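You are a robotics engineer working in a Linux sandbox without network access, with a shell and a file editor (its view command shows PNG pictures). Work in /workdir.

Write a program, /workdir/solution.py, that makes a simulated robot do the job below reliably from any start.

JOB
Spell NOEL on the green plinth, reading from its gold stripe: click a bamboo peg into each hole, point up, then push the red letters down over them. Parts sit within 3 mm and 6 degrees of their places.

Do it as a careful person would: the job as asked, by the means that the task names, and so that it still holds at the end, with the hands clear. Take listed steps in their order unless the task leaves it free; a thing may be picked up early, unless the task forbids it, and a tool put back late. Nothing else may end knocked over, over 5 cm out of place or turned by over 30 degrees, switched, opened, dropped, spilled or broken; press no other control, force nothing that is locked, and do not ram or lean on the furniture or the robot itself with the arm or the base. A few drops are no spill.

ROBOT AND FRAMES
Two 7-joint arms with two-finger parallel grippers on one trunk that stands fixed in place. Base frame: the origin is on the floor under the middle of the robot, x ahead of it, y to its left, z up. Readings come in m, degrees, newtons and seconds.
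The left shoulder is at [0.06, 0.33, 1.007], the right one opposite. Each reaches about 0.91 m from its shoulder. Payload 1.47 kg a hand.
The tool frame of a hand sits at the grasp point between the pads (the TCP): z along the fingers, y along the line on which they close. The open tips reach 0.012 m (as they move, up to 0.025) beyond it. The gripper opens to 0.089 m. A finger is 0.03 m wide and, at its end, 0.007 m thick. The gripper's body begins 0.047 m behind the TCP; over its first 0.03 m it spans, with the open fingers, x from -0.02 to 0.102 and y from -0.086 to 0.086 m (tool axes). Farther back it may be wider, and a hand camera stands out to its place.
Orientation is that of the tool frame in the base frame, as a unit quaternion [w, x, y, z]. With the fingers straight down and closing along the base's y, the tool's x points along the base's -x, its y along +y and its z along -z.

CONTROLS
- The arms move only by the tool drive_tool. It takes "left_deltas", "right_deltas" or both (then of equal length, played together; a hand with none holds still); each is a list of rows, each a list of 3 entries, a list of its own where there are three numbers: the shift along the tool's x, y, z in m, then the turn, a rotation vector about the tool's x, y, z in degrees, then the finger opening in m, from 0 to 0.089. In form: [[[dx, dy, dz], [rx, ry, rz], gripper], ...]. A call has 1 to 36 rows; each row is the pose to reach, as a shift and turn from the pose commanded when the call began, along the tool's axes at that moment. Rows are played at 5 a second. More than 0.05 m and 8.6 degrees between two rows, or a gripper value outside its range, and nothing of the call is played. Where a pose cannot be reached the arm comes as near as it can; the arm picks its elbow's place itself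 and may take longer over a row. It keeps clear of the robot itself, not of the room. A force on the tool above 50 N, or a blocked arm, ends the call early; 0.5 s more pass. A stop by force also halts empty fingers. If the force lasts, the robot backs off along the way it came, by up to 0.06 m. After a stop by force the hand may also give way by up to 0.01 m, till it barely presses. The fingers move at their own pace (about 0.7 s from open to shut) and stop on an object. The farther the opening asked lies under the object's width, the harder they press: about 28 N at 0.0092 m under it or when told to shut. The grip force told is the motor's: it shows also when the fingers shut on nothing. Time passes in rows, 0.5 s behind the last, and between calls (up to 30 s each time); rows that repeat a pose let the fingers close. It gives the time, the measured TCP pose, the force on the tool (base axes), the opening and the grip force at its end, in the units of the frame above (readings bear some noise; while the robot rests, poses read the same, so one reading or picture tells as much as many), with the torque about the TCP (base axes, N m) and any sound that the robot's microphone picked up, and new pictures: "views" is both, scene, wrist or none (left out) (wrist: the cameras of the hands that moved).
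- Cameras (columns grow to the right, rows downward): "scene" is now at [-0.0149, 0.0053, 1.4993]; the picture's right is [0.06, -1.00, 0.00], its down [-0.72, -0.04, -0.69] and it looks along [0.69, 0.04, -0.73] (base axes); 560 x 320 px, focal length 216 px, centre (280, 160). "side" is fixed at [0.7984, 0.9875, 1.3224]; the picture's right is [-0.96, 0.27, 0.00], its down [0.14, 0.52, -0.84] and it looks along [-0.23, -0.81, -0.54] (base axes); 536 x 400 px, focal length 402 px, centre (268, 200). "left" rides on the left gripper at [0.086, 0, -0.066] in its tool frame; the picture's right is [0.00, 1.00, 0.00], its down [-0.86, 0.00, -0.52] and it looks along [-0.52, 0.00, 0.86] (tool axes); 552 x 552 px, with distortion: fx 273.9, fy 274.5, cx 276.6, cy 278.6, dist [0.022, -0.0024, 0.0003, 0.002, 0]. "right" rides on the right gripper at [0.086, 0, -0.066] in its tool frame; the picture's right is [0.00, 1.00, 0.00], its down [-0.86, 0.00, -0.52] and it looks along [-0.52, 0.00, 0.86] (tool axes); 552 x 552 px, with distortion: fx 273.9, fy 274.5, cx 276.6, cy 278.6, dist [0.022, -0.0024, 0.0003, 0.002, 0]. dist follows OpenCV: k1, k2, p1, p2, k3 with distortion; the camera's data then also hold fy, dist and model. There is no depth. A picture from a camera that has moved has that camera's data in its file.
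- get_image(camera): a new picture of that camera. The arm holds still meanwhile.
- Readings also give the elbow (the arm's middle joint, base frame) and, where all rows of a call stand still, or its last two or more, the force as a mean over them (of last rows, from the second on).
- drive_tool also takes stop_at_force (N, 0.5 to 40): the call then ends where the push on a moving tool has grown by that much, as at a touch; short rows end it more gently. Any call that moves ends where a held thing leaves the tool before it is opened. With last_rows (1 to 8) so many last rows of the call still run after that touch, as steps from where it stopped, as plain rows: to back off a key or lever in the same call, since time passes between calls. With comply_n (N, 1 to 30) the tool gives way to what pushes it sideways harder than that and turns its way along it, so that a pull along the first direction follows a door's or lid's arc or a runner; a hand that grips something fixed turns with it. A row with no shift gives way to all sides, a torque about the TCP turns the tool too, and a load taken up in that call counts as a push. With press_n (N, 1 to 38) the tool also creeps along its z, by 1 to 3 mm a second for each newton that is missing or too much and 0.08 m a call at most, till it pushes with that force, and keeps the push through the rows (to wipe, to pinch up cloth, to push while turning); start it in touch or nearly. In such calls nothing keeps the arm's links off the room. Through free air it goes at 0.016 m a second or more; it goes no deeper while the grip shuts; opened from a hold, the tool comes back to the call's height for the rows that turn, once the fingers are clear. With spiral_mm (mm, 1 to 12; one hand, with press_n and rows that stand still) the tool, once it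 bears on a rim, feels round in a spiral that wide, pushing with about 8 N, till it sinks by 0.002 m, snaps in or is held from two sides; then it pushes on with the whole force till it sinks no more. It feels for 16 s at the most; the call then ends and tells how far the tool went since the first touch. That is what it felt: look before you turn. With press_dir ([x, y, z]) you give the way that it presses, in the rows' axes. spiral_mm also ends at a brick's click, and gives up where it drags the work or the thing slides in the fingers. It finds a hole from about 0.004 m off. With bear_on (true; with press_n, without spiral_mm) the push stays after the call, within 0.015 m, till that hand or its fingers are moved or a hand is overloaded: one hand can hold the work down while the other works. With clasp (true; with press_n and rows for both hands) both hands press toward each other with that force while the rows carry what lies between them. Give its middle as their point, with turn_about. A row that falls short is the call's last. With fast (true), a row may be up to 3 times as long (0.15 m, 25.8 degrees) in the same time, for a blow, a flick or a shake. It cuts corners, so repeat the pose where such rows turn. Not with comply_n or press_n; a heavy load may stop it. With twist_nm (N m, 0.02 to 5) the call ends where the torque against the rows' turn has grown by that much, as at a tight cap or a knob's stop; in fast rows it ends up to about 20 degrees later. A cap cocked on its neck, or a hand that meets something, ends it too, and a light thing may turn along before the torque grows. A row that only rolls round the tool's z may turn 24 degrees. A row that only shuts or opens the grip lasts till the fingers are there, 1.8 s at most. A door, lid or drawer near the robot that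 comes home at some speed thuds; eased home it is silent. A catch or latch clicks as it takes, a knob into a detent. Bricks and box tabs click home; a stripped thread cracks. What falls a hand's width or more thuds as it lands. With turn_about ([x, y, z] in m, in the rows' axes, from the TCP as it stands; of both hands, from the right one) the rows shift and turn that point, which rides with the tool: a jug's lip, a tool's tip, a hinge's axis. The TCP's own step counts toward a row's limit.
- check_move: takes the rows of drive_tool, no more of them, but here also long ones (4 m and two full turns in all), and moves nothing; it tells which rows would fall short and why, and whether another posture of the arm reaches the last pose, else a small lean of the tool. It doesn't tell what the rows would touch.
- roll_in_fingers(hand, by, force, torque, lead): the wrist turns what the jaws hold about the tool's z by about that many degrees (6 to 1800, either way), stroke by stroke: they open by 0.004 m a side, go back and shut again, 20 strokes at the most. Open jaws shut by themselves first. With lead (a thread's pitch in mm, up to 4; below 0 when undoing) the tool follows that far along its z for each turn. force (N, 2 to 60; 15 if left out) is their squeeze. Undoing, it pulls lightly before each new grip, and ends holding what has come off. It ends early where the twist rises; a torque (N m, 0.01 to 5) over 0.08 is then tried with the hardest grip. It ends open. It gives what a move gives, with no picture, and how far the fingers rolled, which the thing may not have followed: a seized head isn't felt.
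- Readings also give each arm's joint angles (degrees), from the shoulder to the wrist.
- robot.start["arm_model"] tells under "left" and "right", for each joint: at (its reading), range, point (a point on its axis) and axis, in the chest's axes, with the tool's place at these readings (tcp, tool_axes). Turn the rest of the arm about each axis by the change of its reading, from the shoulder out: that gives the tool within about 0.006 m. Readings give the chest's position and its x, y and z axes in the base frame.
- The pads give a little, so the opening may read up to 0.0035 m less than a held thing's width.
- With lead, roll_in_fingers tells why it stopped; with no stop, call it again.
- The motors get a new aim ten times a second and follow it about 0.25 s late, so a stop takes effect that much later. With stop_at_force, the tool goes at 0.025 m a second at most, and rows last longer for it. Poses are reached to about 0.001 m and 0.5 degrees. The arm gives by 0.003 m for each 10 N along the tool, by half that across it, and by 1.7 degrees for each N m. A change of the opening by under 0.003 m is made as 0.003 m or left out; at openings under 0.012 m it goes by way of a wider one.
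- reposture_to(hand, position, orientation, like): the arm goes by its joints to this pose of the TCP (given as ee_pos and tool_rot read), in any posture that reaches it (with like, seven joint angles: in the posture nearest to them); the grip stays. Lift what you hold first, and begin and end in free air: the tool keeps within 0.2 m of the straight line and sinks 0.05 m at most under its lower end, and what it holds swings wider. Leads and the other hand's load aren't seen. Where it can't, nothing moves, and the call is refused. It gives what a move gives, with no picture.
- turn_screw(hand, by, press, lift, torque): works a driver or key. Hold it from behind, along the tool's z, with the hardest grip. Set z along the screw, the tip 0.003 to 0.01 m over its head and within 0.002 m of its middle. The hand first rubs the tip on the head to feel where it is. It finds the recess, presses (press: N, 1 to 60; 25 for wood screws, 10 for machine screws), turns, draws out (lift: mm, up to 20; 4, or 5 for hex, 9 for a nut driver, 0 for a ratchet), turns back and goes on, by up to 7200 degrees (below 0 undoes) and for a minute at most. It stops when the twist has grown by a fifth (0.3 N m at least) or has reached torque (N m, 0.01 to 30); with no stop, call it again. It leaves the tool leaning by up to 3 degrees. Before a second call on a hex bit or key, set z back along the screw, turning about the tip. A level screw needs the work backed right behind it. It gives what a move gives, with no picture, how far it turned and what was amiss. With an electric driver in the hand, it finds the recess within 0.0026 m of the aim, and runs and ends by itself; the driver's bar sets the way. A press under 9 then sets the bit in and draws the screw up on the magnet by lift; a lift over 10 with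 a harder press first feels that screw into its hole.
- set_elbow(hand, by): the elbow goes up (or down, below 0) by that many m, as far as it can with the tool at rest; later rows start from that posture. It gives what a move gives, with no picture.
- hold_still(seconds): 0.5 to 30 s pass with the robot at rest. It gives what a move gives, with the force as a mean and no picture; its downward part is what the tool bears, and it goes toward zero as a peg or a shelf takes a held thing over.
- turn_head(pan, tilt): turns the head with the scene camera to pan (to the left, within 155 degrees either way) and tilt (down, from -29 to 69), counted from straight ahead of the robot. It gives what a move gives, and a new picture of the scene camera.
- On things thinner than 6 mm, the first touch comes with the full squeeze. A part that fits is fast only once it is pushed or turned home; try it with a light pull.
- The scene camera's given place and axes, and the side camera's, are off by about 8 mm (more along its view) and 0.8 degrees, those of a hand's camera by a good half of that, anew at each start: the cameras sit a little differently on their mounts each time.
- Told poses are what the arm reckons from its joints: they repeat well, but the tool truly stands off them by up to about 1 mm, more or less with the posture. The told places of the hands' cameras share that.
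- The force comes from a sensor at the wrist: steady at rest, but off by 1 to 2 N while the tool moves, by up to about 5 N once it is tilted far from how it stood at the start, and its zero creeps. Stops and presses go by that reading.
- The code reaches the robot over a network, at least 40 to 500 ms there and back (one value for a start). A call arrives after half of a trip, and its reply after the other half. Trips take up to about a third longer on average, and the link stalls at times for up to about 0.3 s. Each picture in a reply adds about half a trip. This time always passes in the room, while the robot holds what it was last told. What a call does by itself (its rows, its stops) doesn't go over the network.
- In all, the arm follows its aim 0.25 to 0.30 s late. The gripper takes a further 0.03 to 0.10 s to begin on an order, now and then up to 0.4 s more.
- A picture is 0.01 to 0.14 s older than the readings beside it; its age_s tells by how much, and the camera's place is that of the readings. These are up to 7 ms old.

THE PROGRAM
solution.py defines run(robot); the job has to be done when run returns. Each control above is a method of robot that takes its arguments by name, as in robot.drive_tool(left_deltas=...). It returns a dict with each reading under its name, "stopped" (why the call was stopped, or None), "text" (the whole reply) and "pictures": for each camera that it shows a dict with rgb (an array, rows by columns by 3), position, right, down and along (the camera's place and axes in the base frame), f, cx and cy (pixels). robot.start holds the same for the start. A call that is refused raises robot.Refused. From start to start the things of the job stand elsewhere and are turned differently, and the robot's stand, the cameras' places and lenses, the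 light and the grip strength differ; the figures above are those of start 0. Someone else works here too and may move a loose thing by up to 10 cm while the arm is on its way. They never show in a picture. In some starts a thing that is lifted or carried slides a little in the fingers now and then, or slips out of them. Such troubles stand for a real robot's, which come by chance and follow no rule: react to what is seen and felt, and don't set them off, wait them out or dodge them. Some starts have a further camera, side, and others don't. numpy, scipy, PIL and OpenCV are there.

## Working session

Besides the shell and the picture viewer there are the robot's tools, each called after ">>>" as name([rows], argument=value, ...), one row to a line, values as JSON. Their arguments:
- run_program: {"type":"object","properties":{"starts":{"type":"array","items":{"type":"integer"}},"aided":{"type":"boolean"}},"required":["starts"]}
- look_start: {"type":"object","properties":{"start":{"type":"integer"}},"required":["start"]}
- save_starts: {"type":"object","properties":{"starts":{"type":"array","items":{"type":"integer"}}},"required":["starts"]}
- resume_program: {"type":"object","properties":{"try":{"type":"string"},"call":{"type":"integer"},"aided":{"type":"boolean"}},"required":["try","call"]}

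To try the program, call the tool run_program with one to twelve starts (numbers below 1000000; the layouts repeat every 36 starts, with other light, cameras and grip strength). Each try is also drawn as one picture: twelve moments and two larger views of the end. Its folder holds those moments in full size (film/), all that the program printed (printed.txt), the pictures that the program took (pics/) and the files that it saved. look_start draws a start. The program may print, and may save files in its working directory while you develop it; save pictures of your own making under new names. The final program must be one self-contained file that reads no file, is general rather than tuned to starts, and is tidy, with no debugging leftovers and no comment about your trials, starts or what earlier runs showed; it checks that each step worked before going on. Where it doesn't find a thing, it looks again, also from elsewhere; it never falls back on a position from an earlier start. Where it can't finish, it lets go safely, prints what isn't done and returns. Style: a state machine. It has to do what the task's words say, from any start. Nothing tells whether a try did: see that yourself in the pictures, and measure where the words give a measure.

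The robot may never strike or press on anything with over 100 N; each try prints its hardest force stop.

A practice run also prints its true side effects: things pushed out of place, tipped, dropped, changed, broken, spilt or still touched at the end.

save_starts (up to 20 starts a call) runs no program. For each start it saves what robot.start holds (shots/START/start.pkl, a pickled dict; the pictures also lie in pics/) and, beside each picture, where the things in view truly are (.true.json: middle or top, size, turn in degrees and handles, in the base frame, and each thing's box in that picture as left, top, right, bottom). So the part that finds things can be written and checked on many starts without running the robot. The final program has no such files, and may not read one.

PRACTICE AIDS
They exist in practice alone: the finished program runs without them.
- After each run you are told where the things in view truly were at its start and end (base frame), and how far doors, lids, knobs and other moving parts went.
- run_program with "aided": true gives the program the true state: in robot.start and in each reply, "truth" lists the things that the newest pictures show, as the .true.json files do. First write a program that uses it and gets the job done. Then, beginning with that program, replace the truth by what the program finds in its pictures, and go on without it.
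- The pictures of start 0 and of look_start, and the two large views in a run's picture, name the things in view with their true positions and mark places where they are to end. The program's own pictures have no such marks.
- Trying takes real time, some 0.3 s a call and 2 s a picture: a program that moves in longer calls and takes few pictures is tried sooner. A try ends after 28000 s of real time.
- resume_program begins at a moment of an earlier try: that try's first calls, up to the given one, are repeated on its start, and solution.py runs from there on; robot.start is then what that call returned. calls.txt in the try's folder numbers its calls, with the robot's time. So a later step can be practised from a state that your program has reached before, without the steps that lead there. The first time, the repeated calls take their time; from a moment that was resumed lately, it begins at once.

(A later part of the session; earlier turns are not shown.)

```bash
cd /workdir && cat src/f_things.py src/g_room.py
```

```text
# ---------------------------------------------------------------------------- the letters

LETTER_SIZE = np.array([0.07, 0.03, 0.11])
RESTS = [np.eye(3), rot(X, 180), rot(X, 90), rot(X, -90), rot(Y, 90), rot(Y, -90)]


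class Shape:
    """A letter: convex outlines in millimetres, drawn out to the letter's thickness."""

    grain, least_area, tolerance = 1.5 * MM, 4e-4, 0.08
    foot = -Z * LETTER_SIZE[2] / 2

    def __init__(self, name, outlines, holes, place, look_alikes):
        self.name, self.holes = name, holes
        self.seat = pose([place * MM, 0, LETTER_SIZE[2] / 2])
        self.look_alikes = pose(rotation=[np.eye(3), *look_alikes])
        self.pieces = [np.array([[x, y, z] for y in (-15, 15) for x, z in corners]) * MM for corners in outlines]
        grid = np.moveaxis(np.mgrid[-35:36:2.5, -15:16:2.5, -55:56:2.5], 0, 3)
        face = [[any(cv2.pointPolygonTest(np.float32(corners), (x, z), True) > -1.3 for corners in outlines)
                 for x, _, z in column] for column in grid[:, 0]]
        inside = np.pad(np.broadcast_to(np.array(face)[:, None], grid.shape[:3]), 1)
        depth = ndimage.distance_transform_cdt(inside)[1:-1, 1:-1, 1:-1]
        self.surface = grid[depth == 1] * MM
        self.sparse = grid[::2, ::3, ::2][depth[::2, ::3, ::2] == 1] * MM
        self.core = grid[2::4, 2::4, 2::5][depth[2::4, 2::4, 2::5] > 1] * MM

    def alike(self, first, second, distance, angle):
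        """Whether two poses give the same silhouettes, within a distance and an angle."""
        distances, angles = apart(first, second @ self.look_alikes)
        return distances[0] < distance and angles.min() < angle

    def distinct(self, turns, angle):
        """The orientations that differ from each other by more than an angle."""
        kept = np.zeros((0, 3, 3))
        for turn in turns:
            traces = np.einsum('aij,bij->ab', kept, turn @ self.look_alikes[:, :3, :3])
            if not (traces > 1 + 2 * math.cos(math.radians(angle))).any():
                kept = np.concatenate([kept, [turn]])
        return kept

    def resting_turns(self):
        return self.distinct([rot(Z, yaw) @ rest for rest in RESTS for yaw in range(0, 360, 15)], 5)

    def all_turns(self):
        return self.distinct(Rotation.random(5000, random_state=0).as_matrix(), 18)


def bar(left, right, low, high):
    return [(left, low), (right, low), (right, high), (left, high)]


O_SIDE = [(11, -55), (18, -54.2), (23.5, -51.9), (28.3, -48.3), (31.9, -43.5), (34.2, -38), (35, -32),
          (35, 32), (34.2, 38), (31.9, 43.5), (28.3, 48.3), (23.5, 51.9), (18, 54.2), (11, 55)]
N_STROKE = [(-35, 55), (-35, 50), (13, -55), (35, -55), (35, -50), (-13, 55)]
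LETTERS = [
    Shape('N', [bar(-35, -15, -55, 55), bar(15, 35, -55, 55), N_STROKE], (0, 1), -123, [rot(Y, 180)]),
    Shape('O', [O_SIDE, [(-x, z) for x, z in O_SIDE], bar(-12, 12, 31, 55), bar(-12, 12, -55, -31)],
          (2,), -41, [rot(Y, 180), rot(Z, 180), rot(X, 180)]),
    Shape('E', [bar(-35, -11, -55, 55), bar(-35, 35, -55, -31), bar(-35, 27, -11, 11), bar(-35, 35, 31, 55)],
          (3, 4), 41, [rot(X, 180)]),
    Shape('L', [bar(-35, -11, -55, 55), bar(-35, 35, -55, -31)], (5, 6), 123, []),
]


class RedSpace:
    """The cells of a box over the table that look red from all sides."""

    CELL, RIM = 0.006, 14

    def __init__(self, evidence, low, high):
        self.corner = np.array(low) - self.CELL * self.RIM
        size = np.ceil((np.array(high) - low) / self.CELL).astype(int)
        cells = np.argwhere(np.ones(size, bool)) + self.RIM
        kept, votes = evidence.carve(self.corner + cells * self.CELL, 2)
        self.scores = np.full(size + 2 * self.RIM, -1.5, np.float32)
        self.scores[tuple(cells[kept].T)] = np.where(votes >= 2, 1, -0.2)
        near = ndimage.maximum_filter(ndimage.binary_erosion(self.scores > 0), 7)
        self.middles = cells[near[tuple(cells.T)]]

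    def guesses(self, shape, turns, levels=None):
        """Poses of a letter that fill the red cells best, a few for each place."""
        found, scores_at = [], self.scores.ravel()
        strides = np.array(self.scores.strides) // self.scores.itemsize
        cells = self.middles[self.middles.sum(1) % 2 == 0 if levels else (self.middles % 2 == 0).all(1)]
        cells = cells[::len(cells) // (60000 if levels else 6000) + 1]
        for turn in turns:
            middles, heights = cells, self.corner[2] + cells[:, 2] * self.CELL
            if levels:
                wanted = np.array(levels) + np.abs(turn[2]) @ LETTER_SIZE / 2
                nearest = wanted[np.abs(heights[:, None] - wanted).argmin(1)]
                level = np.abs(heights - nearest) < self.CELL / 2
                middles, heights = cells[level], nearest[level]
            bases, offsets = middles @ strides, np.rint(shape.core @ turn.T / self.CELL).astype(int) @ strides
            likely = np.flatnonzero(scores_at[bases[:, None] + offsets[::7]].mean(1) > 0.1)
            scores = scores_at[bases[likely, None] + offsets].mean(1)
            while len(likely) and scores.max() > 0.3:
                tied = likely[scores > scores.max() - 0.02]
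                tied = tied[np.abs(middles[tied] - middles[tied[0]]).max(1) <= 6]
                best = tied[np.abs(middles[tied] - middles[tied].mean(0)).sum(1).argmin()]
                place = [*(self.corner + middles[best] * self.CELL)[:2], heights[best]]
                found.append((scores.max(), pose(place, turn)))
                elsewhere = np.abs(middles[likely] - middles[best]).max(1) > 6
                likely, scores = likely[elsewhere], scores[elsewhere]
        kept = []
        for _, frame in sorted(found, key=lambda guess: -guess[0])[:500]:
            rivals = [other for other in kept if np.linalg.norm(other[:3, 3] - frame[:3, 3]) < 0.045]
            if len(rivals) < 6 and len(kept) < 24 and not any(shape.alike(frame, other, 0.02, 35) for other in rivals):
                kept.append(frame)
        return kept


def find_letters(views, shapes, others, low, high, top):
    """Poses of those letters that the views show beyond doubt within a box, and doubtful ones.

    Letters are sought at rest on the table, the board or the plinth first, then in any pose.
    """
    sure, doubtful = {}, {}
    for tumbled in (False, True):
        known = [*others, *sure.items()]
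        evidence = Evidence(views, 'red', known)
        space, fits = RedSpace(evidence, low, high), []
        for shape in shapes:
            if shape not in sure:
                guesses = space.guesses(shape, shape.resting_turns, [top + TABLE, top + BOARD, top])
                fits += [(shape, evidence.refine(shape, frame, AT_REST), 1.0) for frame in guesses]
                if tumbled:
                    fits += [(shape, evidence.refine(shape, frame, ANYHOW, (9, 9, 7, 7, 5, 3, 2)), 0.98)
                             for frame in space.guesses(shape, shape.all_turns) + guesses[:6]]
        chosen, leads = {}, {}
        while fits:
            evidence = Evidence(views, 'red', [*known, *chosen.items()])
            gains = np.array([favour * evidence.gain(shape, frame) for shape, frame, favour in fits])
            if gains.max() < 1e-3:
                break
            shape, frame, _ = fits[gains.argmax()]
            rivals = [gain for gain, (other, rival, _) in zip(gains, fits) if apart(frame, rival)[0] < 0.05
                      and not (other is shape and shape.alike(frame, rival, 0.012, 20))]
            chosen[shape], leads[shape] = frame, 1 - max(rivals, default=0) / gains.max()
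            fits = [fit for fit, gain in zip(fits, gains) if fit[0] is not shape and gain > 1e-3]
        doubtful = {}
        for shape, frame in chosen.items():
            evidence = Evidence(views, 'red', [*known, *(pair for pair in chosen.items() if pair[0] is not shape)])
            clear = evidence.fits(shape, frame, 0.06 if tumbled else 0.025) and leads[shape] > 0.025
            (sure if clear else doubtful)[shape] = frame
        if len(sure) == len(shapes):
            break
    return sure, doubtful


def hole_contrast(view, shape, frame, others):
    """How plainly the lower end of a letter at this pose shows holes; None if it isn't seen well."""
    sight = view.camera[:3, 3] - apply(frame, -Z * LETTER_SIZE[2] / 2)
    if -unit(sight) @ frame[:3, 2] < 0.5 or np.linalg.norm(sight) > 0.33:
        return None
    screen = silhouette(view, [pair for pair in others if view.depths(pair[1][:3, 3]) < view.depths(frame[:3, 3])])
    colour = cv2.GaussianBlur(view.rgb[..., 0] - view.rgb[..., 1], (0, 0), 0.7)
    patch, dips = level_grid(np.arange(-8, 9), np.arange(-10, 11), -52) * MM, []
    for hole in shape.holes:
        points = apply(frame, patch + X * (HOLES[hole, 0] - shape.seat[0, 3]))
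        if view.sees(points).all() and (view.sample(view.red, points) > 0).mean() > 0.6 \
                and not view.sample(screen, points).any():
            shades = view.sample(colour, points)
            dips.append((1 - shades / ndimage.grey_closing(shades, 13).clip(5))[4:-4, 5:-5].max())
    return np.mean(dips) if dips else None


# ---------------------------------------------------------------------------- the pegs

PEG_LENGTH, PEG_RADIUS, HOLE_DEPTH, RACK_SHOWING = 0.038, 0.004, 0.018, 0.026
RACK_HOLES = np.array([[x * MM, -0.12, -0.012] for x in range(-120, 121, 40)])
PEG_TURNS = [pose(rotation=rot(Z, heading)) for heading in range(0, 360, 15)]
POINT = ((0, 0.7 * MM), (5.5 * MM, PEG_RADIUS))        # the radii of a peg's ends, going inward
FOOT = ((0, 3.3 * MM), (MM, PEG_RADIUS))


class Peg:
    """A peg; its frame has its origin at the point, and z away from the foot."""

    name, grain, least_area, foot = 'peg', 0.6 * MM, 4e-5, -Z * PEG_LENGTH

    def __init__(self, frame, rim=None, hole=None):
        self.frame, self.hole, self.clicked = frame, hole, False
        self.home = False                       # whether it is pressed in as far as it goes
        self.rim = rim                          # the level of the rack or plinth that it stands in

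    @property
    def tolerance(self):
        return 0.45 if self.rim is None else 0.8

    @property
    def showing(self):
        return PEG_LENGTH if self.rim is None else np.clip(self.frame[2, 3] - self.rim, 0.01, PEG_LENGTH)

    @property
    def pieces(self):
        ring = np.array([rot(Z, angle) @ X for angle in range(0, 360, 36)])
        return [np.vstack([ring * radius - Z * depth for depth, radius in (*POINT, (self.showing, PEG_RADIUS))])]

    @property
    def surface(self):
        return skin(block((-3, 3), (-3, 3), (-self.showing / MM, 0)), 0.002)

    sparse = surface

    @property
    def standing(self):
        return slant_of(self.frame[:3, 2]) < 25


PATTERN_STEP = 0.2 * MM
ALONG, ACROSS = np.mgrid[-30:31, -32:33] * PATTERN_STEP


def best_match(view, image, origin, axes, pattern, reach):
    """Slide a pattern over a plane through an origin: the point where it fits best, and how well."""
    middle = np.array(pattern.shape) // 2
    rows, columns = middle + np.rint(np.array(reach) / PATTERN_STEP).astype(int)
    grid = origin + PATTERN_STEP * np.moveaxis(np.mgrid[-rows:rows + 1, -columns:columns + 1], 0, 2) @ axes
    scores = cv2.matchTemplate(view.sample(image, grid), cv2.GaussianBlur(np.float32(pattern), (0, 0), 2),
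                               cv2.TM_CCOEFF_NORMED)
    return grid[tuple(middle + np.unravel_index(scores.argmax(), scores.shape))], scores.max()


def locate_hole(view, near):
    """The middle of an open hole of the plinth, and how well it shows."""
    green = view.rgb[..., 1]
    usual = np.median(view.sample(green, near + level_grid(*[np.arange(-12, 13) * MM] * 2, 0.0)))
    return best_match(view, np.minimum(green, 0.8 * usual), near, np.array([X, Y]),
                      np.hypot(ALONG, ACROSS) > 4.4 * MM, (0.008, 0.008))


def locate_end(view, end, inward, outline, reach):
    """A peg's end of some outline, sought across the line of sight, and how well it shows."""
    sight = unit(end - view.camera[:3, 3])
    across = unit(np.cross(sight, inward))
    along = np.cross(sight, across)
    depths = np.arange(0, 0.02, PATTERN_STEP)
    radii = np.hypot((ALONG[..., None] - depths * (along @ inward)) / max(abs(sight @ inward), 0.1), ACROSS[..., None])
    image = np.clip(view.yellow - view.carrier.board_yellow, 0.03, 0.2)
    return best_match(view, image, end, np.array([along, across]),
                      (radii < np.interp(depths, *zip(*outline))).any(-1), (reach, 3 * MM))


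def peg_at(middle, axis):
    """The pose of a peg with this middle and this direction from its foot to its point; lying, its x points down."""
    level = unit(np.cross(Z, axis)) if axis[2] < 0.999 else Y
    return pose(middle + axis * PEG_LENGTH / 2, np.c_[np.cross(level, axis), level, axis])


def rests(frame, plinth):
    """Whether a peg at this pose bears on the table or the kit, without reaching into them."""
    line = apply(inverse(plinth) @ frame, np.linspace(0.1, 0.9, 9)[:, None] * Peg.foot)
    return 0 < (line[:, 2] - kit_levels(line)).min() < 2.2 * PEG_RADIUS


def yellow_lumps(evidence, plinth):
    """The middles and long axes of lumps on the table that look like bamboo from all sides."""
    grid = np.moveaxis(np.mgrid[-0.65:0.65:0.003, -0.25:0.3:0.003, TABLE + 0.003:0.04:0.003], 0, 3).astype(np.float32)
    heights = grid[..., 2] - kit_levels(grid[:, :, :1])
    free = np.flatnonzero((heights > 2 * MM) & (heights < PEG_LENGTH + 4 * MM))
    kept, votes = evidence.carve(apply(plinth, grid.reshape(-1, 3)[free]), 1)
    solid = np.zeros(grid.shape[:3], bool)
    solid.ravel()[free[kept[votes >= 2]]] = True
    labels, _ = ndimage.label(solid)
    for label, window in enumerate(ndimage.find_objects(labels), 1):
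        inside = labels[window] == label
        points = apply(plinth, grid[window][inside])
        if 15 < len(points) < 600 and heights[window][inside].min() < 0.009:
            yield points.mean(0), np.linalg.svd(points - points.mean(0), full_matrices=False)[2][0]


def find_pegs(views, known, plinth):
    """Pegs at rest that the views show beyond doubt, apart from the known ones; also places that are in doubt."""
    evidence = Evidence(views, 'bamboo', [(peg, peg.frame) for peg in known])
    found, doubtful = [], []
    for middle, axis in yellow_lumps(evidence, plinth):
        ground = middle * [1, 1, 0] + Z * (plinth[2, 3] + kit_levels(apply(inverse(plinth), middle)))
        peg, level = Peg(None), unit(axis * [1, 1, 0])
        fits = [(evidence.best(peg, [peg_at(place, axis)], hold), favour) for place, axis, hold, favour in (
            (ground + Z * PEG_RADIUS, level, AT_REST, 1.0), (ground + Z * PEG_LENGTH / 2, Z, AT_REST, 1.0),
            (middle, axis * np.sign(axis[2]), ANYHOW, 0.93))]
        peg.frame = max(fits, key=lambda fit: fit[1] * evidence.gain(peg, fit[0]) * rests(fit[0], plinth))[0]
        lead = 1 if peg.standing else sum(point_lead(view, peg) for view in views)
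        if lead < 0:
            peg.frame = evidence.refine(peg, peg_at(apply(peg.frame, peg.foot / 2), -peg.frame[:3, 2]), AT_REST)
        misfit = evidence.misfit(peg, peg.frame)
        if misfit is not None and misfit < 0.4 and rests(peg.frame, plinth):
            (found if misfit < 0.08 and abs(lead) > 0.04 else doubtful).append((misfit, peg))
    found, doubtful = (sorted(pairs, key=lambda pair: pair[0]) for pairs in (found, doubtful))
    return [peg for _, peg in found], [apply(peg.frame, peg.foot / 2) for _, peg in doubtful]


def point_lead(view, peg):
    """How much better a peg's ends fit as they are than changed round, if a view shows them near and from the side."""
    ends, axis = apply(peg.frame, [0 * Z, peg.foot]), peg.frame[:3, 2]
    sight = ends.mean(0) - view.camera[:3, 3]
    if np.linalg.norm(sight) > 0.25 or abs(unit(sight) @ axis) > 0.75 or not view.sees(ends).all():
        return 0.0
    scores = np.array([[locate_end(view, end, inward, outline, 5 * MM)[1] for outline in (POINT, FOOT)]
                       for end, inward in zip(ends, (-axis, axis))])
    return ((scores.max(1) > 0.8) * (scores @ [1, -1])) @ [1, -1]


# ---------------------------------------------------------------------------- room to move

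class Relief:
    """The height of whatever stands at each place of the table."""

    CELL, CORNER, SHAPE = 0.002, np.array([0.0, -0.9]), (600, 900)

    def __init__(self, heights):
        self.heights = np.array(np.broadcast_to(heights, self.SHAPE), np.float32)
        self.widened = {}

    def cells(self, points):
        index = np.clip(((points[..., :2] - self.CORNER) / self.CELL).astype(int), 0, np.array(self.SHAPE) - 1)
        return index[..., 0], index[..., 1]

    def plus(self, clouds):
        """This relief with things added, each given by points on its surface."""
        result = Relief(self.heights)
        for points in clouds:
            np.maximum.at(result.heights, self.cells(points), points[:, 2])
        return result

    def under(self, points, berth):
        """The greatest height within a berth around each point."""
        if berth not in self.widened:
            self.widened[berth] = cv2.dilate(self.heights, disc(round(berth / self.CELL)))
        return self.widened[berth][self.cells(points)]

    def headroom(self, frames, points, berth):
        """For each of the frames, how high a body riding with it stays over everything."""
        placed = apply(frames, points)
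        return (placed[..., 2] - self.under(placed, berth)).min(-1)


KIT = [((-370, 370), (-180, 60), BOARD), ((-140, 140), (-135, -105), -0.012),       # board, rack,
       ((-157, -110), (-43, 43), -0.015), ((110, 157), (-43, 43), -0.015),          # the blocks beside
       ((-187, 187), (-18, 18), -0.015), ((-175, 175), (-30, 30), 0.0)]             # the plinth, plinth


def kit_levels(points):
    """The level of the table or the kit under points, all in the plinth's frame."""
    x, y, levels = points[..., 0] / MM, points[..., 1] / MM, TABLE
    for (left, right), (near, far), level in KIT:
        levels = np.where((left < x) & (x < right) & (near < y) & (y < far), level, levels)
    return levels


def kit_relief(plinth):
    middles = [corner + (np.arange(size) + 0.5) * Relief.CELL for corner, size in zip(Relief.CORNER, Relief.SHAPE)]
    return Relief(plinth[2, 3] + kit_levels(apply(inverse(plinth), level_grid(*middles, 0.0))))


def find_clutter(views, plinth):
    """Points within the other things that stand on the table around the board."""
    grid = np.moveaxis(np.mgrid[-0.6:0.6:0.006, -0.18:0.3:0.006, TABLE + 0.006:0.12:0.006], 0, 3)
    columns = apply(plinth, grid[kit_levels(grid[:, :, 0]) == TABLE])
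    kept, votes = Evidence(views, 'pale').carve(columns.reshape(-1, 3), 0)
    solid = np.zeros(columns.shape[:2], bool)
    solid.ravel()[kept[votes >= 2]] = True
    return columns[solid & (solid.cumsum(1) > 0.6 * np.arange(solid.shape[1]))]


def routes(arm, start, goal, body, relief, margin=0.012):
    """Paths of the tool that keep a body riding with it clear of the relief, the lowest first."""
    if relief.headroom(goal, body, 0.002) < -MM:
        return
    top, ways = max(start[2, 3], goal[2, 3]), [False, True]
    for level in [0, *np.arange(top, top + 0.25, 0.02)]:
        above = [arm.model.within_reach(raised(end, level - end[2, 3]), 0.012) if level > end[2, 3] + MM else end
                 for end in (start, goal)]
        rise = [] if above[0] is start else list(glide(start, above[0]))
        descent = [] if above[1] is goal else list(glide(above[1], goal))
        if descent and relief.headroom(glide(above[1], goal, step=0.008), body, 0.002).min() < -MM:
            continue
        for long_way in list(ways):
            fine = np.array([above[0], *glide(*above, long_way, step=0.015)])
            if relief.headroom(fine, body, margin).min() >= margin / 2:
                ways.remove(long_way)
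                yield np.array(rise + list(glide(*above, long_way, step=0.04)) + descent)
        if not ways:
            return


def gap_between(links, other_links):
    """The least distance between the middle lines of two arms."""
    first, second = (np.concatenate([np.linspace(a, b, 8) for a, b in itertools.pairwise(chain)])
                     for chain in (links, other_links))
    return np.linalg.norm(first[:, None] - second, axis=2).min()


def travel(arm, goal, relief, posture=None):
    """Take an empty hand to a pose; a posture that is given is the one to arrive in."""
    body = hand_points(round(arm.width, 2))
    if posture is None:
        postures = arm.model.postures_for(goal)
        if not len(postures):
            raise Trouble(f'the {arm.side} hand cannot reach that pose')
        posture = postures[0]
    for path in routes(arm, arm.commanded, goal, body, relief):
        trails = arm.model.follow(arm.posture, path)
        if len(trails) and np.abs(trails[0, -1] - posture).max() < 1.2 and len(path) < 30:
            try:
                return arm.move(path)
            except Trouble:
                break
    aloft = relief.heights.max() + 0.11
    if arm.commanded[2, 3] < aloft - 0.01:
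        arm.move_to(arm.model.within_reach(raised(arm.commanded, aloft - arm.commanded[2, 3])))
    above = goal if goal[2, 3] > aloft else arm.model.within_reach(raised(goal, aloft - goal[2, 3]))
    if not arm.reposture(above, posture):
        for tool in (arm.commanded, above):
            neutral = pose(arm.model.shoulder + [0.42, 0, 0.08], pointing(swing_and_twist(tool)[1], 0))
            for easy in arm.model.postures_for(neutral)[:1]:
                arm.reposture(neutral, easy)
        if not arm.reposture(above, posture):
            raise Trouble(f'the {arm.side} arm finds no way')
    if above is not goal:
        arm.move_to(goal)


def viewpoints(arm, target, heading, pitch, distance, roll, relief):
    """Poses from which an arm's camera looks at a target about as wished, the best first."""
    changes = np.array(list(itertools.product(
        (0, -15, 15, -30, 30, -50, 50), (0, 10, 20, 35), (1, 1.2, 1.45, 1.8),
        range(-180, 180, 45) if roll is None else (roll, roll - 35, roll + 35))), float)
    headings, pitches = heading + changes[:, 0], np.minimum(pitch + changes[:, 1], 90)
    sights = Rotation.from_euler('ZYZ', np.c_[headings, pitches - 90, changes[:, 3]], degrees=True).as_matrix()
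    turns = sights @ pointing(0, -CAMERA_AIM)
    tools = pose(target + sights[:, :, 2] * distance * changes[:, 2:3] - turns @ CAMERA_PLACE, turns)
    cost = np.abs(changes[:, 0]) / 30 + changes[:, 1] / 18 + 2.5 * (changes[:, 2] - 1)
    cost += apart(arm.commanded, tools)[1] / 250 if roll is None else np.abs(changes[:, 3] - roll) / 70
    good = (arm.model.spare_reach(tools) > 0.02) & (slant_of(-turns[:, :, 2]) < 66) & (tools[:, 0, 3] > 0.28)
    for index in np.flatnonzero(good)[np.argsort(cost[good])]:
        if relief.headroom(tools[index], hand_points(WIDE_OPEN), 0.02) > 0.02:
            postures = arm.model.postures_for(tools[index])
            if len(postures) and arm.model.strain(postures[:1])[0] < 1.5:
                yield tools[index], postures[0]
```

```bash
cd /workdir && cat src/h_plans.py
```

```text
# ---------------------------------------------------------------------------- grasps

@dataclass(eq=False)
class Grasp:
    """A way to hold a thing."""

    tool: np.ndarray       # in the thing's frame
    span: float            # the thing's size between the pads
    width: float           # what is left of it in the grip
    opening: float         # for coming and leaving
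    run_up: float          # from where the hand comes, back along the fingers
    cost: float
    seats: bool = True     # whether the thing can be pushed home in it

    @property
    def body(self):
        """The room that the hand needs to come, shut and leave."""
        return swept_hand(round(self.opening, 3), round(self.width, 3))


@functools.lru_cache(None)
def swept_hand(opening, width):
    return np.vstack([hand_points(width), hand_points(opening), hand_points(opening)[::2] - Z * 0.03])


FOAM_SQUASH = 0.585
PAD_HALF_WIDTH, PAD_LENGTH, PALM = 0.015, 0.042, 0.043


def letter_grasps_from(shape, closing, fingers):
    """The best few grasps of a letter for a direction of closing and of the fingers."""
    turn = np.c_[np.cross(closing, fingers), closing, fingers]
    across, between, deep = (shape.surface @ turn).T
    ahead, options = np.flatnonzero(np.abs(fingers) > 0.01), []
    for aside in np.linspace(-48, 48, 25) * MM:
        corners = (aside + np.array([[-1], [1]]) * PAD_HALF_WIDTH) * turn[ahead, 0] * np.sign(fingers[ahead])
        inside_far_faces = ((LETTER_SIZE[ahead] / 2 - 4 * MM - corners) / np.abs(fingers[ahead])).min()
        for tip in min(inside_far_faces, deep.min() + PALM + 0.025) - np.array([0, 0.012, 0.024]):
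            lane = (np.abs(across - aside) < PAD_HALF_WIDTH + 5 * MM) & (deep < tip + 5 * MM)
            pads = (np.abs(across - aside) < PAD_HALF_WIDTH) & (np.abs(deep - tip + PAD_LENGTH / 2) < PAD_LENGTH / 2)
            if pads.any():
                low, high = between[lane].min(), between[lane].max()
                area = min((between[pads] < low + MM).sum(), (between[pads] > high - MM).sum()) * 2.5 ** 2
                width = FOAM_SQUASH * (high - low)
                tool = pose(turn @ [aside, (low + high) / 2, tip - finger_reach(width)], turn)
                lever = np.hypot(across[pads].mean() - across.mean(), deep[pads].mean() - deep.mean())
                cost = 1.5 * max(0, 1 - area / 800) + lever / 0.1 + 5 * max(0, tip - deep.min() - 0.05)
                if area > 300:
                    options.append(Grasp(tool, high - low, width, min(high - low + 0.022, WIDE_OPEN),
                                         tip - deep.min() + 0.02, cost, seats=closing is Y))
    kept = []
    for grasp in sorted(options, key=lambda option: option.cost):
        if len(kept) < 3 and all(apart(grasp.tool, other.tool)[0] > 0.02 for other in kept):
            kept.append(grasp)
    return kept


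@functools.lru_cache(None)
def letter_grasps(shape):
    """Grasps by the faces and by the sides.  The latter squash the holes out of their places."""
    grasps = [grasp for closing in (Y, X) for angle in range(0, 360, 15)
              for grasp in letter_grasps_from(shape, closing, rot(closing, angle) @ -Z)]
    return grasps + [replace(grasp, tool=grasp.tool @ pose(rotation=rot(Z, 180))) for grasp in grasps]


def peg_grasp(turn, corner, side, cost, seats=False, span=2 * PEG_RADIUS, play=0.016):
    """A grasp with one corner of the pads, or what lies between them, at a place given in millimetres."""
    tool = pose(np.array(corner) * MM - turn @ [side * PAD_HALF_WIDTH, 0, finger_reach(span)], turn)
    return Grasp(tool, span, span, span + play, 0.035, cost, seats)


def finger_presses():
    """The ends of the shut fingers on a peg's point."""
    return [Grasp(pose(rotation=pointing(0, tilt)) @ pose(-Z * finger_reach(0)), 0.0, 0.0, 0.0, 0.02, abs(tilt) / 10)
            for tilt in (0, 8, 16, -8)]


def standing_peg_grasps(depth, seats=True, play=0.016):
    """Grasps from above.  With a positive tilt the hand's camera sees the foot from the side."""
    return [peg_grasp(pointing(0, sign * tilt), (sign * aside, 0, -depth), sign, cost + 1.2 * (sign < 0), seats,
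                      play=play)
            for sign in (1, -1) for tilt, aside, cost in ((30, -3, 0.2), (15, -7, 0), (0, -10, 0.6), (42, 0, 0.6))]


@functools.lru_cache(None)
def lying_peg_grasps():
    """Grasps across a peg and, for tight spots, by its ends; the pads reach down to what it lies on."""
    grasps, middle = [], -Z * PEG_LENGTH / 2 / MM
    for spin, tilt in itertools.product((0, 180, 90, -90), (30, 40, 50, 60, 75, 90, 105, 120, 130, 140, 150)):
        turn, side = rot(X, spin) @ pointing(0, tilt), np.sign(tilt - 90)
        if abs(spin) == 90:
            ways = [(along, 2.0, PEG_LENGTH, 0.009) for along in ((0,) if side else (0, -12, 12))]
        else:
            ways = [(along, abs(along) / 30 + cost, 2 * PEG_RADIUS, play) for play, cost in ((0.016, 0), (0.007, 1))
                    for along in ((-9, -3, 3, 9) if side else (0, -20, 20))]
        grasps += [peg_grasp(turn, middle + rot(X, spin) @ [3.3, 0, along], side, cost, span=span, play=play)
                   for along, cost, span, play in ways]
    return grasps


# ---------------------------------------------------------------------------- plans

@dataclass(eq=False)
class Place:
    """A pose of a thing, with the shifts from it by which the thing is brought or taken away."""

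    frame: np.ndarray
    way: list
    cost: float = 0.0
    exacting: bool = False     # only for grasps that can push the thing home
    home: bool = False
    hole: int = None           # for a peg, the hole that it goes into


@dataclass(eq=False)
class Move:
    """One arm takes a thing from one place to another."""

    arm: Arm
    grasp: Grasp
    source: Place
    target: Place
    carry: np.ndarray = None
    trail: np.ndarray = None   # the arm's postures on the whole way

    @property
    def pick(self):
        return self.source.frame @ self.grasp.tool

    @property
    def drop(self):
        return self.target.frame @ self.grasp.tool

    @property
    def ready(self):
        return backed(self.pick, self.grasp.run_up)

    @property
    def way_out(self):
        return [pose(shift) @ self.pick for shift in (0 * Z, *self.source.way)]

    @property
    def way_in(self):
        return [pose(shift) @ self.drop for shift in (*self.target.way[::-1], 0 * Z)]

    @property
    def path(self):
        return [*glide_through([self.ready, *self.way_out]), *self.carry,
                *glide_through([*self.way_in, backed(self.drop, self.grasp.run_up)])]


def glide_through(tools, step=0.03):
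    return [row for start, end in itertools.pairwise(tools) for row in glide(start, end, step=step)]


class Planner:
    """Finds the cheapest chain of moves that takes a thing to a goal, by way of resting places.

    Costs begin as rough guesses; only those on the cheapest chain are looked into more closely.
    """

    REGRASP = 2.0

    def __init__(self, arms, solid, grasps, sources, stages, goals, obstacles, clutter, blamed):
        self.arms, self.solid, self.grasps, self.places = arms, solid, grasps, [*sources, *stages, *goals]
        self.sources, self.stages, self.goals = np.split(
            np.arange(len(self.places)), np.cumsum([len(sources), len(stages)]))
        self.obstacles, self.clutter = obstacles, clutter
        self.everything = Relief(np.maximum(obstacles.heights, clutter.heights))
        self.frames = np.array([place.frame for place in self.places])
        self.tools = self.frames[:, None] @ np.array([grasp.tool for grasp in grasps])
        self.costs = np.array([self.rough_costs(arm, blamed) for arm in arms])
        self.cleared, self.rehearsed, self.holder = set(), {}, None

    def rough_costs(self, arm, blamed):
        """For each place and grasp; poses at which this arm has had trouble cost more."""
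        run_ups = pose(-Z * np.array([[grasp.run_up] for grasp in self.grasps]))
        costs = np.maximum(arm.model.effort(self.tools), arm.model.effort(self.tools @ run_ups))
        costs += np.add.outer([place.cost for place in self.places], [grasp.cost / 2 for grasp in self.grasps])
        costs[np.outer([place.exacting for place in self.places], [not g.seats for g in self.grasps])] = np.inf
        for culprit, tool in blamed:
            costs += 1.5 * (culprit is arm) * (np.abs(self.tools - tool) @ [1, 1, 1, 8] < 0.25).all(-1)
        distances, angles = apart(arm.commanded, self.tools[self.sources].reshape(-1, 4, 4))
        costs[self.sources] += (0.6 * distances + angles / 400).reshape(len(self.sources), -1)
        return costs

    def begin_in_hand(self, arm):
        """The thing is in that arm's hand already, in the first of the grasps."""
        self.holder = arm
        self.costs[:, self.sources] = np.inf
        self.costs[self.arms.index(arm), self.sources, 0] = 0
        self.cleared.update(self.sources)

    def cheapest_chain(self):
        """Its cost, and its moves as the numbers of an arm, two places and a grasp."""
        to_go = np.full(len(self.places), np.inf)
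        to_go[self.goals] = 0
        for _ in range(2):
            onward = (self.costs + to_go[:, None]).min(1, keepdims=True)
            to_go[self.stages] = (self.costs[:, self.stages] + onward).min((0, 2), initial=np.inf) + self.REGRASP
        total, chain, here = 0.0, [], self.sources
        while here[0] not in self.goals:
            there = np.flatnonzero(to_go < to_go[here[0]])
            grasps = np.flatnonzero(np.isfinite(self.costs[:, here]).any((0, 1)))
            if not len(grasps):
                return np.inf, []
            costs = self.costs[..., grasps]
            haul = np.abs(self.frames[here, None] - self.frames[there]).sum(2) @ [0.07, 0.07, 0.07, 0.8]
            steps = costs[:, here, None] + costs[:, None, there] + (haul + to_go[there])[..., None]
            if not np.isfinite(steps.min()):
                return np.inf, []
            arm, source, target, grasp = np.unravel_index(steps.argmin(), steps.shape)
            total += steps.min() - to_go[there[target]] + self.REGRASP * bool(chain)
            chain.append((arm, here[source], there[target], grasps[grasp]))
            here = there[target:target + 1]
        return total, chain

    def clear(self, place):
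        """Strike out the grasps for which there is no room at a place, and mark the tight ones."""
        self.cleared.add(place)
        for index in np.flatnonzero(np.isfinite(self.costs[:, place]).any(0)):
            points = apply(self.tools[place, index], self.grasps[index].body)
            points = points[points[:, 2] < self.frames[place, 2, 3] + 0.16]
            touching, tight, cluttered = ((points[:, 2] < relief.under(points, berth) + gap).sum()
                                          for relief, berth, gap in ((self.obstacles, 2 * MM, 0.4 * MM),
                                                                     (self.obstacles, 8 * MM, 2.5 * MM),
                                                                     (self.clutter, 4 * MM, 0)))
            self.costs[:, place, index] += np.inf if touching else (tight > 0) + 0.5 * math.sqrt(cluttered)

    def rehearse(self, arm, source, target, grasp):
        """The move with a route and the postures for it; None if there are none."""
        move = Move(self.arms[arm], self.grasps[grasp], self.places[source], self.places[target])
        model, holding = move.arm.model, self.holder is not None and source in self.sources
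        hand = hand_points(round(move.grasp.width, 3))
        body = np.vstack([hand, apply(inverse(move.grasp.tool), self.solid.sparse)])
        for way in (move.way_out[1:], move.way_in[:-1]):
            if len(way) > 1 and self.obstacles.headroom(np.array(glide_through(way, 0.01)), body, 0.004).min() < 0:
                return None
        postures = move.arm.posture if holding else model.postures_for(move.ready)
        postures = postures[np.argsort(model.strain(postures) + np.abs(postures - move.arm.posture).max(1))]
        start, end = move.way_out[-1], move.way_in[0]
        near = apart(start, end)[0] < 3 * MM and apart(start, end)[1] < 3
        for move.carry in [glide(start, end)] if near else routes(move.arm, start, end, body, self.everything):
            skipped = len(glide(move.ready, move.pick)) * holding
            trails = model.follow(postures, move.path[skipped:])
            if len(trails):
                move.trail = trails[0]
                return move
        return None

    def plan(self):
        """The cost of the cheapest chain that stands a closer look, and its first move."""
        while len(self.rehearsed) < 60:
            cost, chain = self.cheapest_chain()
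            if not chain:
                break
            unseen = {place for step in chain for place in step[1:3]} - self.cleared
            for place in unseen:
                self.clear(place)
            if not unseen and all(self.works(step) for step in chain):
                return cost, self.rehearsed[chain[0]]
        return np.inf, None

    def works(self, step):
        """Whether a move stands its rehearsal; if not, its two ends get dearer, and at last are struck out."""
        arm, source, target, grasp = step
        again = step in self.rehearsed
        if not again:
            self.rehearsed[step] = self.rehearse(*step)
        if self.rehearsed[step] is None:
            self.costs[arm, source, grasp] += 0.25
            self.costs[arm, target, grasp] += np.inf if again else 0.5
        return self.rehearsed[step] is not None
```

```bash
cd /workdir && cat src/i_scene.py
```

```text
# ---------------------------------------------------------------------------- what is known of the table

class Scene:
    """Where the plinth, the letters and the pegs are, and where they can be put."""

    def __init__(self, arms):
        self.arms, self.plinth = arms, None
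        self.letters, self.seated, self.pegs = {}, set(), []
        self.lost = dict.fromkeys(LETTERS)      # letters to look for, and where they were last
        self.peg_last_seen = None
        self.kit = self.clutter = Relief(0.0)
        self.blamed = []                        # arms and tool poses at which something went wrong

    @property
    def top(self):
        return self.plinth[2, 3]

    def set_plinth(self, plinth):
        self.plinth, self.kit = plinth, kit_relief(plinth)

    def shift(self, by):
        """The board has slid, with all that is on it."""
        self.set_plinth(pose(by) @ self.plinth)
        for thing, frame in [*self.things(Shape), *self.things(Peg)]:
            self.put(thing, pose(by) @ frame)

    def local(self, points):
        return apply(inverse(self.plinth), points)

    def seats(self, shape):
        """The poses in which a letter reads right; the O does either way round."""
        return [self.plinth @ shape.seat @ turn for turn in shape.look_alikes if turn[2, 2] > 0]

    def things(self, kind, without=None):
        pairs = self.letters.items() if kind is Shape else [(peg, peg.frame) for peg in self.pegs]
        return [pair for pair in pairs if pair[0] is not without]

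    def frame_of(self, thing):
        return thing.frame if isinstance(thing, Peg) else self.letters[thing]

    def put(self, thing, frame):
        if isinstance(thing, Peg):
            thing.frame = frame
        else:
            self.letters[thing] = frame
            self.lost.pop(thing, None)

    def lose(self, thing):
        if isinstance(thing, Peg):
            self.pegs.remove(thing)
            self.peg_last_seen = thing.frame[:3, 3]
        else:
            self.lost[thing] = self.letters.pop(thing)[:3, 3]
            self.seated.discard(thing)

    def obstacles(self, without=None):
        """The kit with the things on it; a letter that is lost might stand anywhere."""
        top = USUAL_TOP if self.plinth is None else self.top
        ground = Relief(top + BOARD + LETTER_SIZE[2] + 0.005) if self.lost else self.kit
        return ground.plus([apply(frame, thing.surface) for kind in (Shape, Peg)
                            for thing, frame in self.things(kind, without)])

    def relief(self, without=None):
        return Relief(np.maximum(self.obstacles(without).heights, self.clutter.heights))

    def evidence(self, views, thing):
        return Evidence(views, 'bamboo' if isinstance(thing, Peg) else 'red', self.things(type(thing), thing))

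    @property
    def open_holes(self):
        return [hole for hole in range(len(HOLES)) if all(peg.hole != hole for peg in self.pegs)]

    def free_spots(self, without):
        """Points on the ends of the board, those with the most room around them first."""
        spots = apply(self.plinth, [[side * x, y, BOARD] for side in (1, -1) for x in (0.24, 0.28, 0.32)
                                    for y in (-0.125, -0.08, -0.035, 0.01)])
        obstacles = self.obstacles(without)
        room = sum(obstacles.under(spots, berth) < self.top + BOARD + MM for berth in (0.03, 0.045, 0.06, 0.08))
        return [spots[index] for index in np.argsort(-room, kind='stable') if room[index]]

    def resting_places(self, shape, rests, ends_only=False):
        """Free places on the board for a letter, in each of some ways of resting."""
        spots = [(side * x, y) for side in (1, -1) for x in (235, 280, 325) for y in (-125, -80, -35, 10)]
        spots += [] if ends_only else [(x, -76) for x in range(-180, 181, 60)]
        obstacles, places = self.obstacles(shape), []
        for rest, yaw in itertools.product(rests, range(0, 360, 30)):
            height = np.abs(rest[2]) @ LETTER_SIZE / 2
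            frames = pose([[x * MM, y * MM, BOARD + height] for x, y in spots], rot(Z, yaw) @ rest)
            for frame in frames:
                points = apply(frame, shape.sparse)
                if (kit_levels(points * [1.015, 1.04, 1]) == BOARD).all():
                    points = apply(self.plinth, points)
                    if obstacles.under(points, 0.012).max() < self.top + BOARD + MM:
                        crowded = obstacles.under(points, 0.04).max() > self.top + 0.005
                        places.append(Place(self.plinth @ frame, [0.025 * Z], 0.2 * crowded))
        return places

    def way_to_seat(self, shape):
        """Ways from a seat with their costs; between seated neighbours a letter comes from the front."""
        above, front = 0.032 * Z, -0.062 * self.plinth[:3, 1]
        number = LETTERS.index(shape)
        if self.seated & set(LETTERS[max(number - 1, 0):number] + LETTERS[number + 1:number + 2]):
            return [([above, above + front], 0.0), ([above], 0.8)]
        return [([above], 0.0)]

    def letter_sources(self, shape):
        """A standing letter may be taken with a little lean: it tips into the grip."""
        frame = self.letters[shape]
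        x, y, z = self.local(frame[:3, 3])
        if abs(x) < 0.2 and abs(y) < 0.04 and z > 0.045:
            ways = self.way_to_seat(shape)
        else:
            ways = [([0.025 * Z], 0.0)]
        leans = (0, 5, -5, 10, -10) if abs(frame[2, 2]) > 0.98 else (0,)
        pivot = pose(Z * 0.02 * np.sign(frame[2, 2]))
        return [Place(frame @ pivot @ pose(rotation=rot(X, lean)) @ inverse(pivot), way, cost + abs(lean) / 8,
                      exacting=lean != 0) for lean in leans for way, cost in ways]

    def letter_goals(self, shape):
        """Where the arm is too short for the upright letter, its top leans toward the reader."""
        return [Place(self.plinth @ pose(rotation=rot(X, lean)) @ inverse(self.plinth) @ seat, way,
                      cost + 1.5 * (lean / 5) ** 1.5, exacting=True, home=True)
                for seat in self.seats(shape) for lean in (0, 5, 10) for way, cost in self.way_to_seat(shape)]

    def plan(self, thing, grasps, sources, stages, goals, held):
        """The cost and the first move of a plan; `held` is the arm and the grasp that have the thing already."""
        if not goals:
            return np.inf, None
        if held:
            arm, grasp = held
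            grasps, sources = [grasp, *grasps], [Place(arm.commanded @ inverse(grasp.tool), [])]
        planner = Planner(self.arms, thing, grasps, sources, stages, goals,
                          self.obstacles(thing), self.clutter, self.blamed)
        if held:
            planner.begin_in_hand(arm)
        return planner.plan()

    def plan_letter(self, shape, staging, held=None):
        """To the letter's seat; with `staging`, by way of the board if that is easier."""
        upward = self.letters[shape][2, :3]
        rests = [np.eye(3), *(rest for rest in RESTS[2:] if rest[2] @ upward > 0.5 or upward[2] < -0.5)]
        stages = self.resting_places(shape, rests) if staging else []
        return self.plan(shape, letter_grasps(shape), self.letter_sources(shape), stages, self.letter_goals(shape), held)

    def plan_aside(self, shape, held=None, suits=lambda frame: True):
        """To an end of the board, upright if that can be."""
        nearest = max(RESTS, key=lambda rest: rest[2] @ self.letters[shape][2, :3])
        goals = self.resting_places(shape, [np.eye(3)], ends_only=True)
        if nearest is not RESTS[0]:
            goals += [replace(place, cost=place.cost + 2) for place in self.resting_places(shape, [nearest], True)]
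        goals = [goal for goal in goals if suits(goal.frame)]
        return self.plan(shape, letter_grasps(shape), self.letter_sources(shape), [], goals, held)

    def in_hole(self, hole, depth=HOLE_DEPTH):
        """The pose of a peg that stands so deep in a hole."""
        return self.plinth @ pose(HOLES[hole] + Z * (PEG_LENGTH - depth))

    def plan_press(self, peg, grasps):
        """For a peg that stands in its hole."""
        up = (peg.frame[2, 3] - self.in_hole(peg.hole)[2, 3]) * Z
        sources = [Place(pose(peg.frame[:3, 3], turn[:3, :3]), []) for turn in PEG_TURNS]
        goals = [Place(pose(-up) @ source.frame, [up], home=True, hole=peg.hole) for source in sources]
        return self.plan(peg, grasps, sources, [], goals, None)

    def peg_places(self, peg, standing):
        """Free places on the board for a peg."""
        if standing:
            return [Place(pose(spot + Z * PEG_LENGTH) @ turn, [0.022 * Z], number / 20)
                    for number, spot in enumerate(self.free_spots(peg)[:10]) for turn in PEG_TURNS]
        return [Place(peg_at(spot + Z * PEG_RADIUS, turn[:3, 0]), [0.03 * Z], 0.5)
                for spot in self.free_spots(peg)[:10] for turn in PEG_TURNS[::2]]

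    def plan_peg(self, peg, holes, held=None):
        """Into one of the holes, as far as it goes without a press.

        Only a deep grasp is firm enough for that, so a lying peg is first stood up on the board.
        """
        if not peg.standing:
            source = Place(peg_at(apply(peg.frame, peg.foot / 2), peg.frame[:3, 2]), [0.03 * Z])
            return self.plan(peg, lying_peg_grasps(), [source], self.peg_places(peg, False),
                             self.peg_places(peg, True), held)
        cover = self.obstacles(peg).under(apply(self.plinth, HOLES), 0.008) - self.top
        goals = [Place(self.in_hole(hole, 0.012) @ turn, [0.024 * Z], exacting=True, hole=hole)
                 for hole in holes if cover[hole] < MM for turn in PEG_TURNS]
        sources = [Place(peg.frame @ turn, [0.022 * Z]) for turn in PEG_TURNS]
        if peg.rim is not None:
            return self.plan(peg, standing_peg_grasps(22), sources, [], goals, held)
        grasps = standing_peg_grasps(22) + standing_peg_grasps(12, False, 0.009)
        return self.plan(peg, grasps, sources, self.peg_places(peg, True), goals, held)


class Eyes:
    """Takes pictures, and puts the hand cameras where they are needed."""

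    ELBOW_ROOM = 0.23

    def __init__(self, robot, readings, scene):
        self.robot, self.readings, self.scene, self.arms = robot, readings, scene, scene.arms
        self.views = []                         # the pictures since anything last moved

    def other(self, arm):
        return self.arms[arm is self.arms[0]]

    def nearer_arm(self, target):
        return min(self.arms, key=lambda arm: np.linalg.norm(arm.model.shoulder - target))

    def picture(self, arm):
        self.readings.update(self.robot.get_image(camera=arm.side))
        self.views.append(View(self.readings['pictures'][arm.side], self.arms, arm))
        return self.views[-1]

    def go_to_view(self, arm, target, heading, pitch, distance, roll=None, keep_off=()):
        """Aim a camera at a target from about this direction, clear of some postures of the other arm."""
        relief = self.scene.relief()
        for tool, posture in itertools.islice(viewpoints(arm, target, heading, pitch, distance, roll, relief), 4):
            links = arm.model.links(posture)
            if all(gap_between(links, chain) > self.ELBOW_ROOM for chain in keep_off):
                if not keep_off and gap_between(links, self.other(arm).links) < self.ELBOW_ROOM + 0.05:
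                    self.park(self.other(arm))
                try:
                    arm.open_to(WIDE_OPEN)
                    travel(arm, tool, relief, posture)
                    return True
                except Trouble:
                    continue
        return False

    def look(self, arm, target, heading, pitch, distance, roll=None):
        """A picture of a target, or None; the heading counts outward from the shoulder's line to it."""
        heading = heading_of(target - arm.model.shoulder) + arm.outward * heading
        if self.go_to_view(arm, target, heading, pitch, distance, roll and roll * arm.outward):
            return self.picture(arm)
        return None

    def park(self, arm):
        """Draw a hand back to its own side, with its camera on the table."""
        middle = self.scene.plinth[:3, 3] if self.scene.plinth is not None else np.array([0.7, 0.0, USUAL_TOP])
        sight = middle - [0.27, middle[1] + 0.42 * arm.outward, 1.08]
        if not self.go_to_view(arm, middle, heading_of(sight), 35, np.linalg.norm(sight), 0,
                               keep_off=[self.other(arm).links[:2]]):
            raise Trouble(f'the {arm.side} hand cannot be drawn back')

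    def post_observer(self, move):
        """Put the idle hand out of a move's way, and if possible where it sees the move's end."""
        arm, target = self.other(move.arm), move.target.frame[:3, 3]
        chains = [move.arm.links, *(move.arm.model.links(posture) for posture in move.trail[::2])]
        sight = target - apply(arm.tool, CAMERA_PLACE)
        aimed = unit(sight) @ arm.tool[:3, :3] @ rot(Y, -CAMERA_AIM)[:, 2] > 0.87 and np.linalg.norm(sight) < 0.5
        clear = min(gap_between(arm.links, chain) for chain in chains) > self.ELBOW_ROOM
        if clear and arm.width > 0.08 and (aimed or move.target.hole is not None):
            return
        for heading, pitch, distance in ((40, 25, 0.33), (55, 25, 0.4), (55, 30, 0.5), (60, 30, 0.65)):
            if move.target.hole is None and \
                    self.go_to_view(arm, target, -arm.outward * heading, pitch, distance, keep_off=chains):
                return
        self.park(arm)
```

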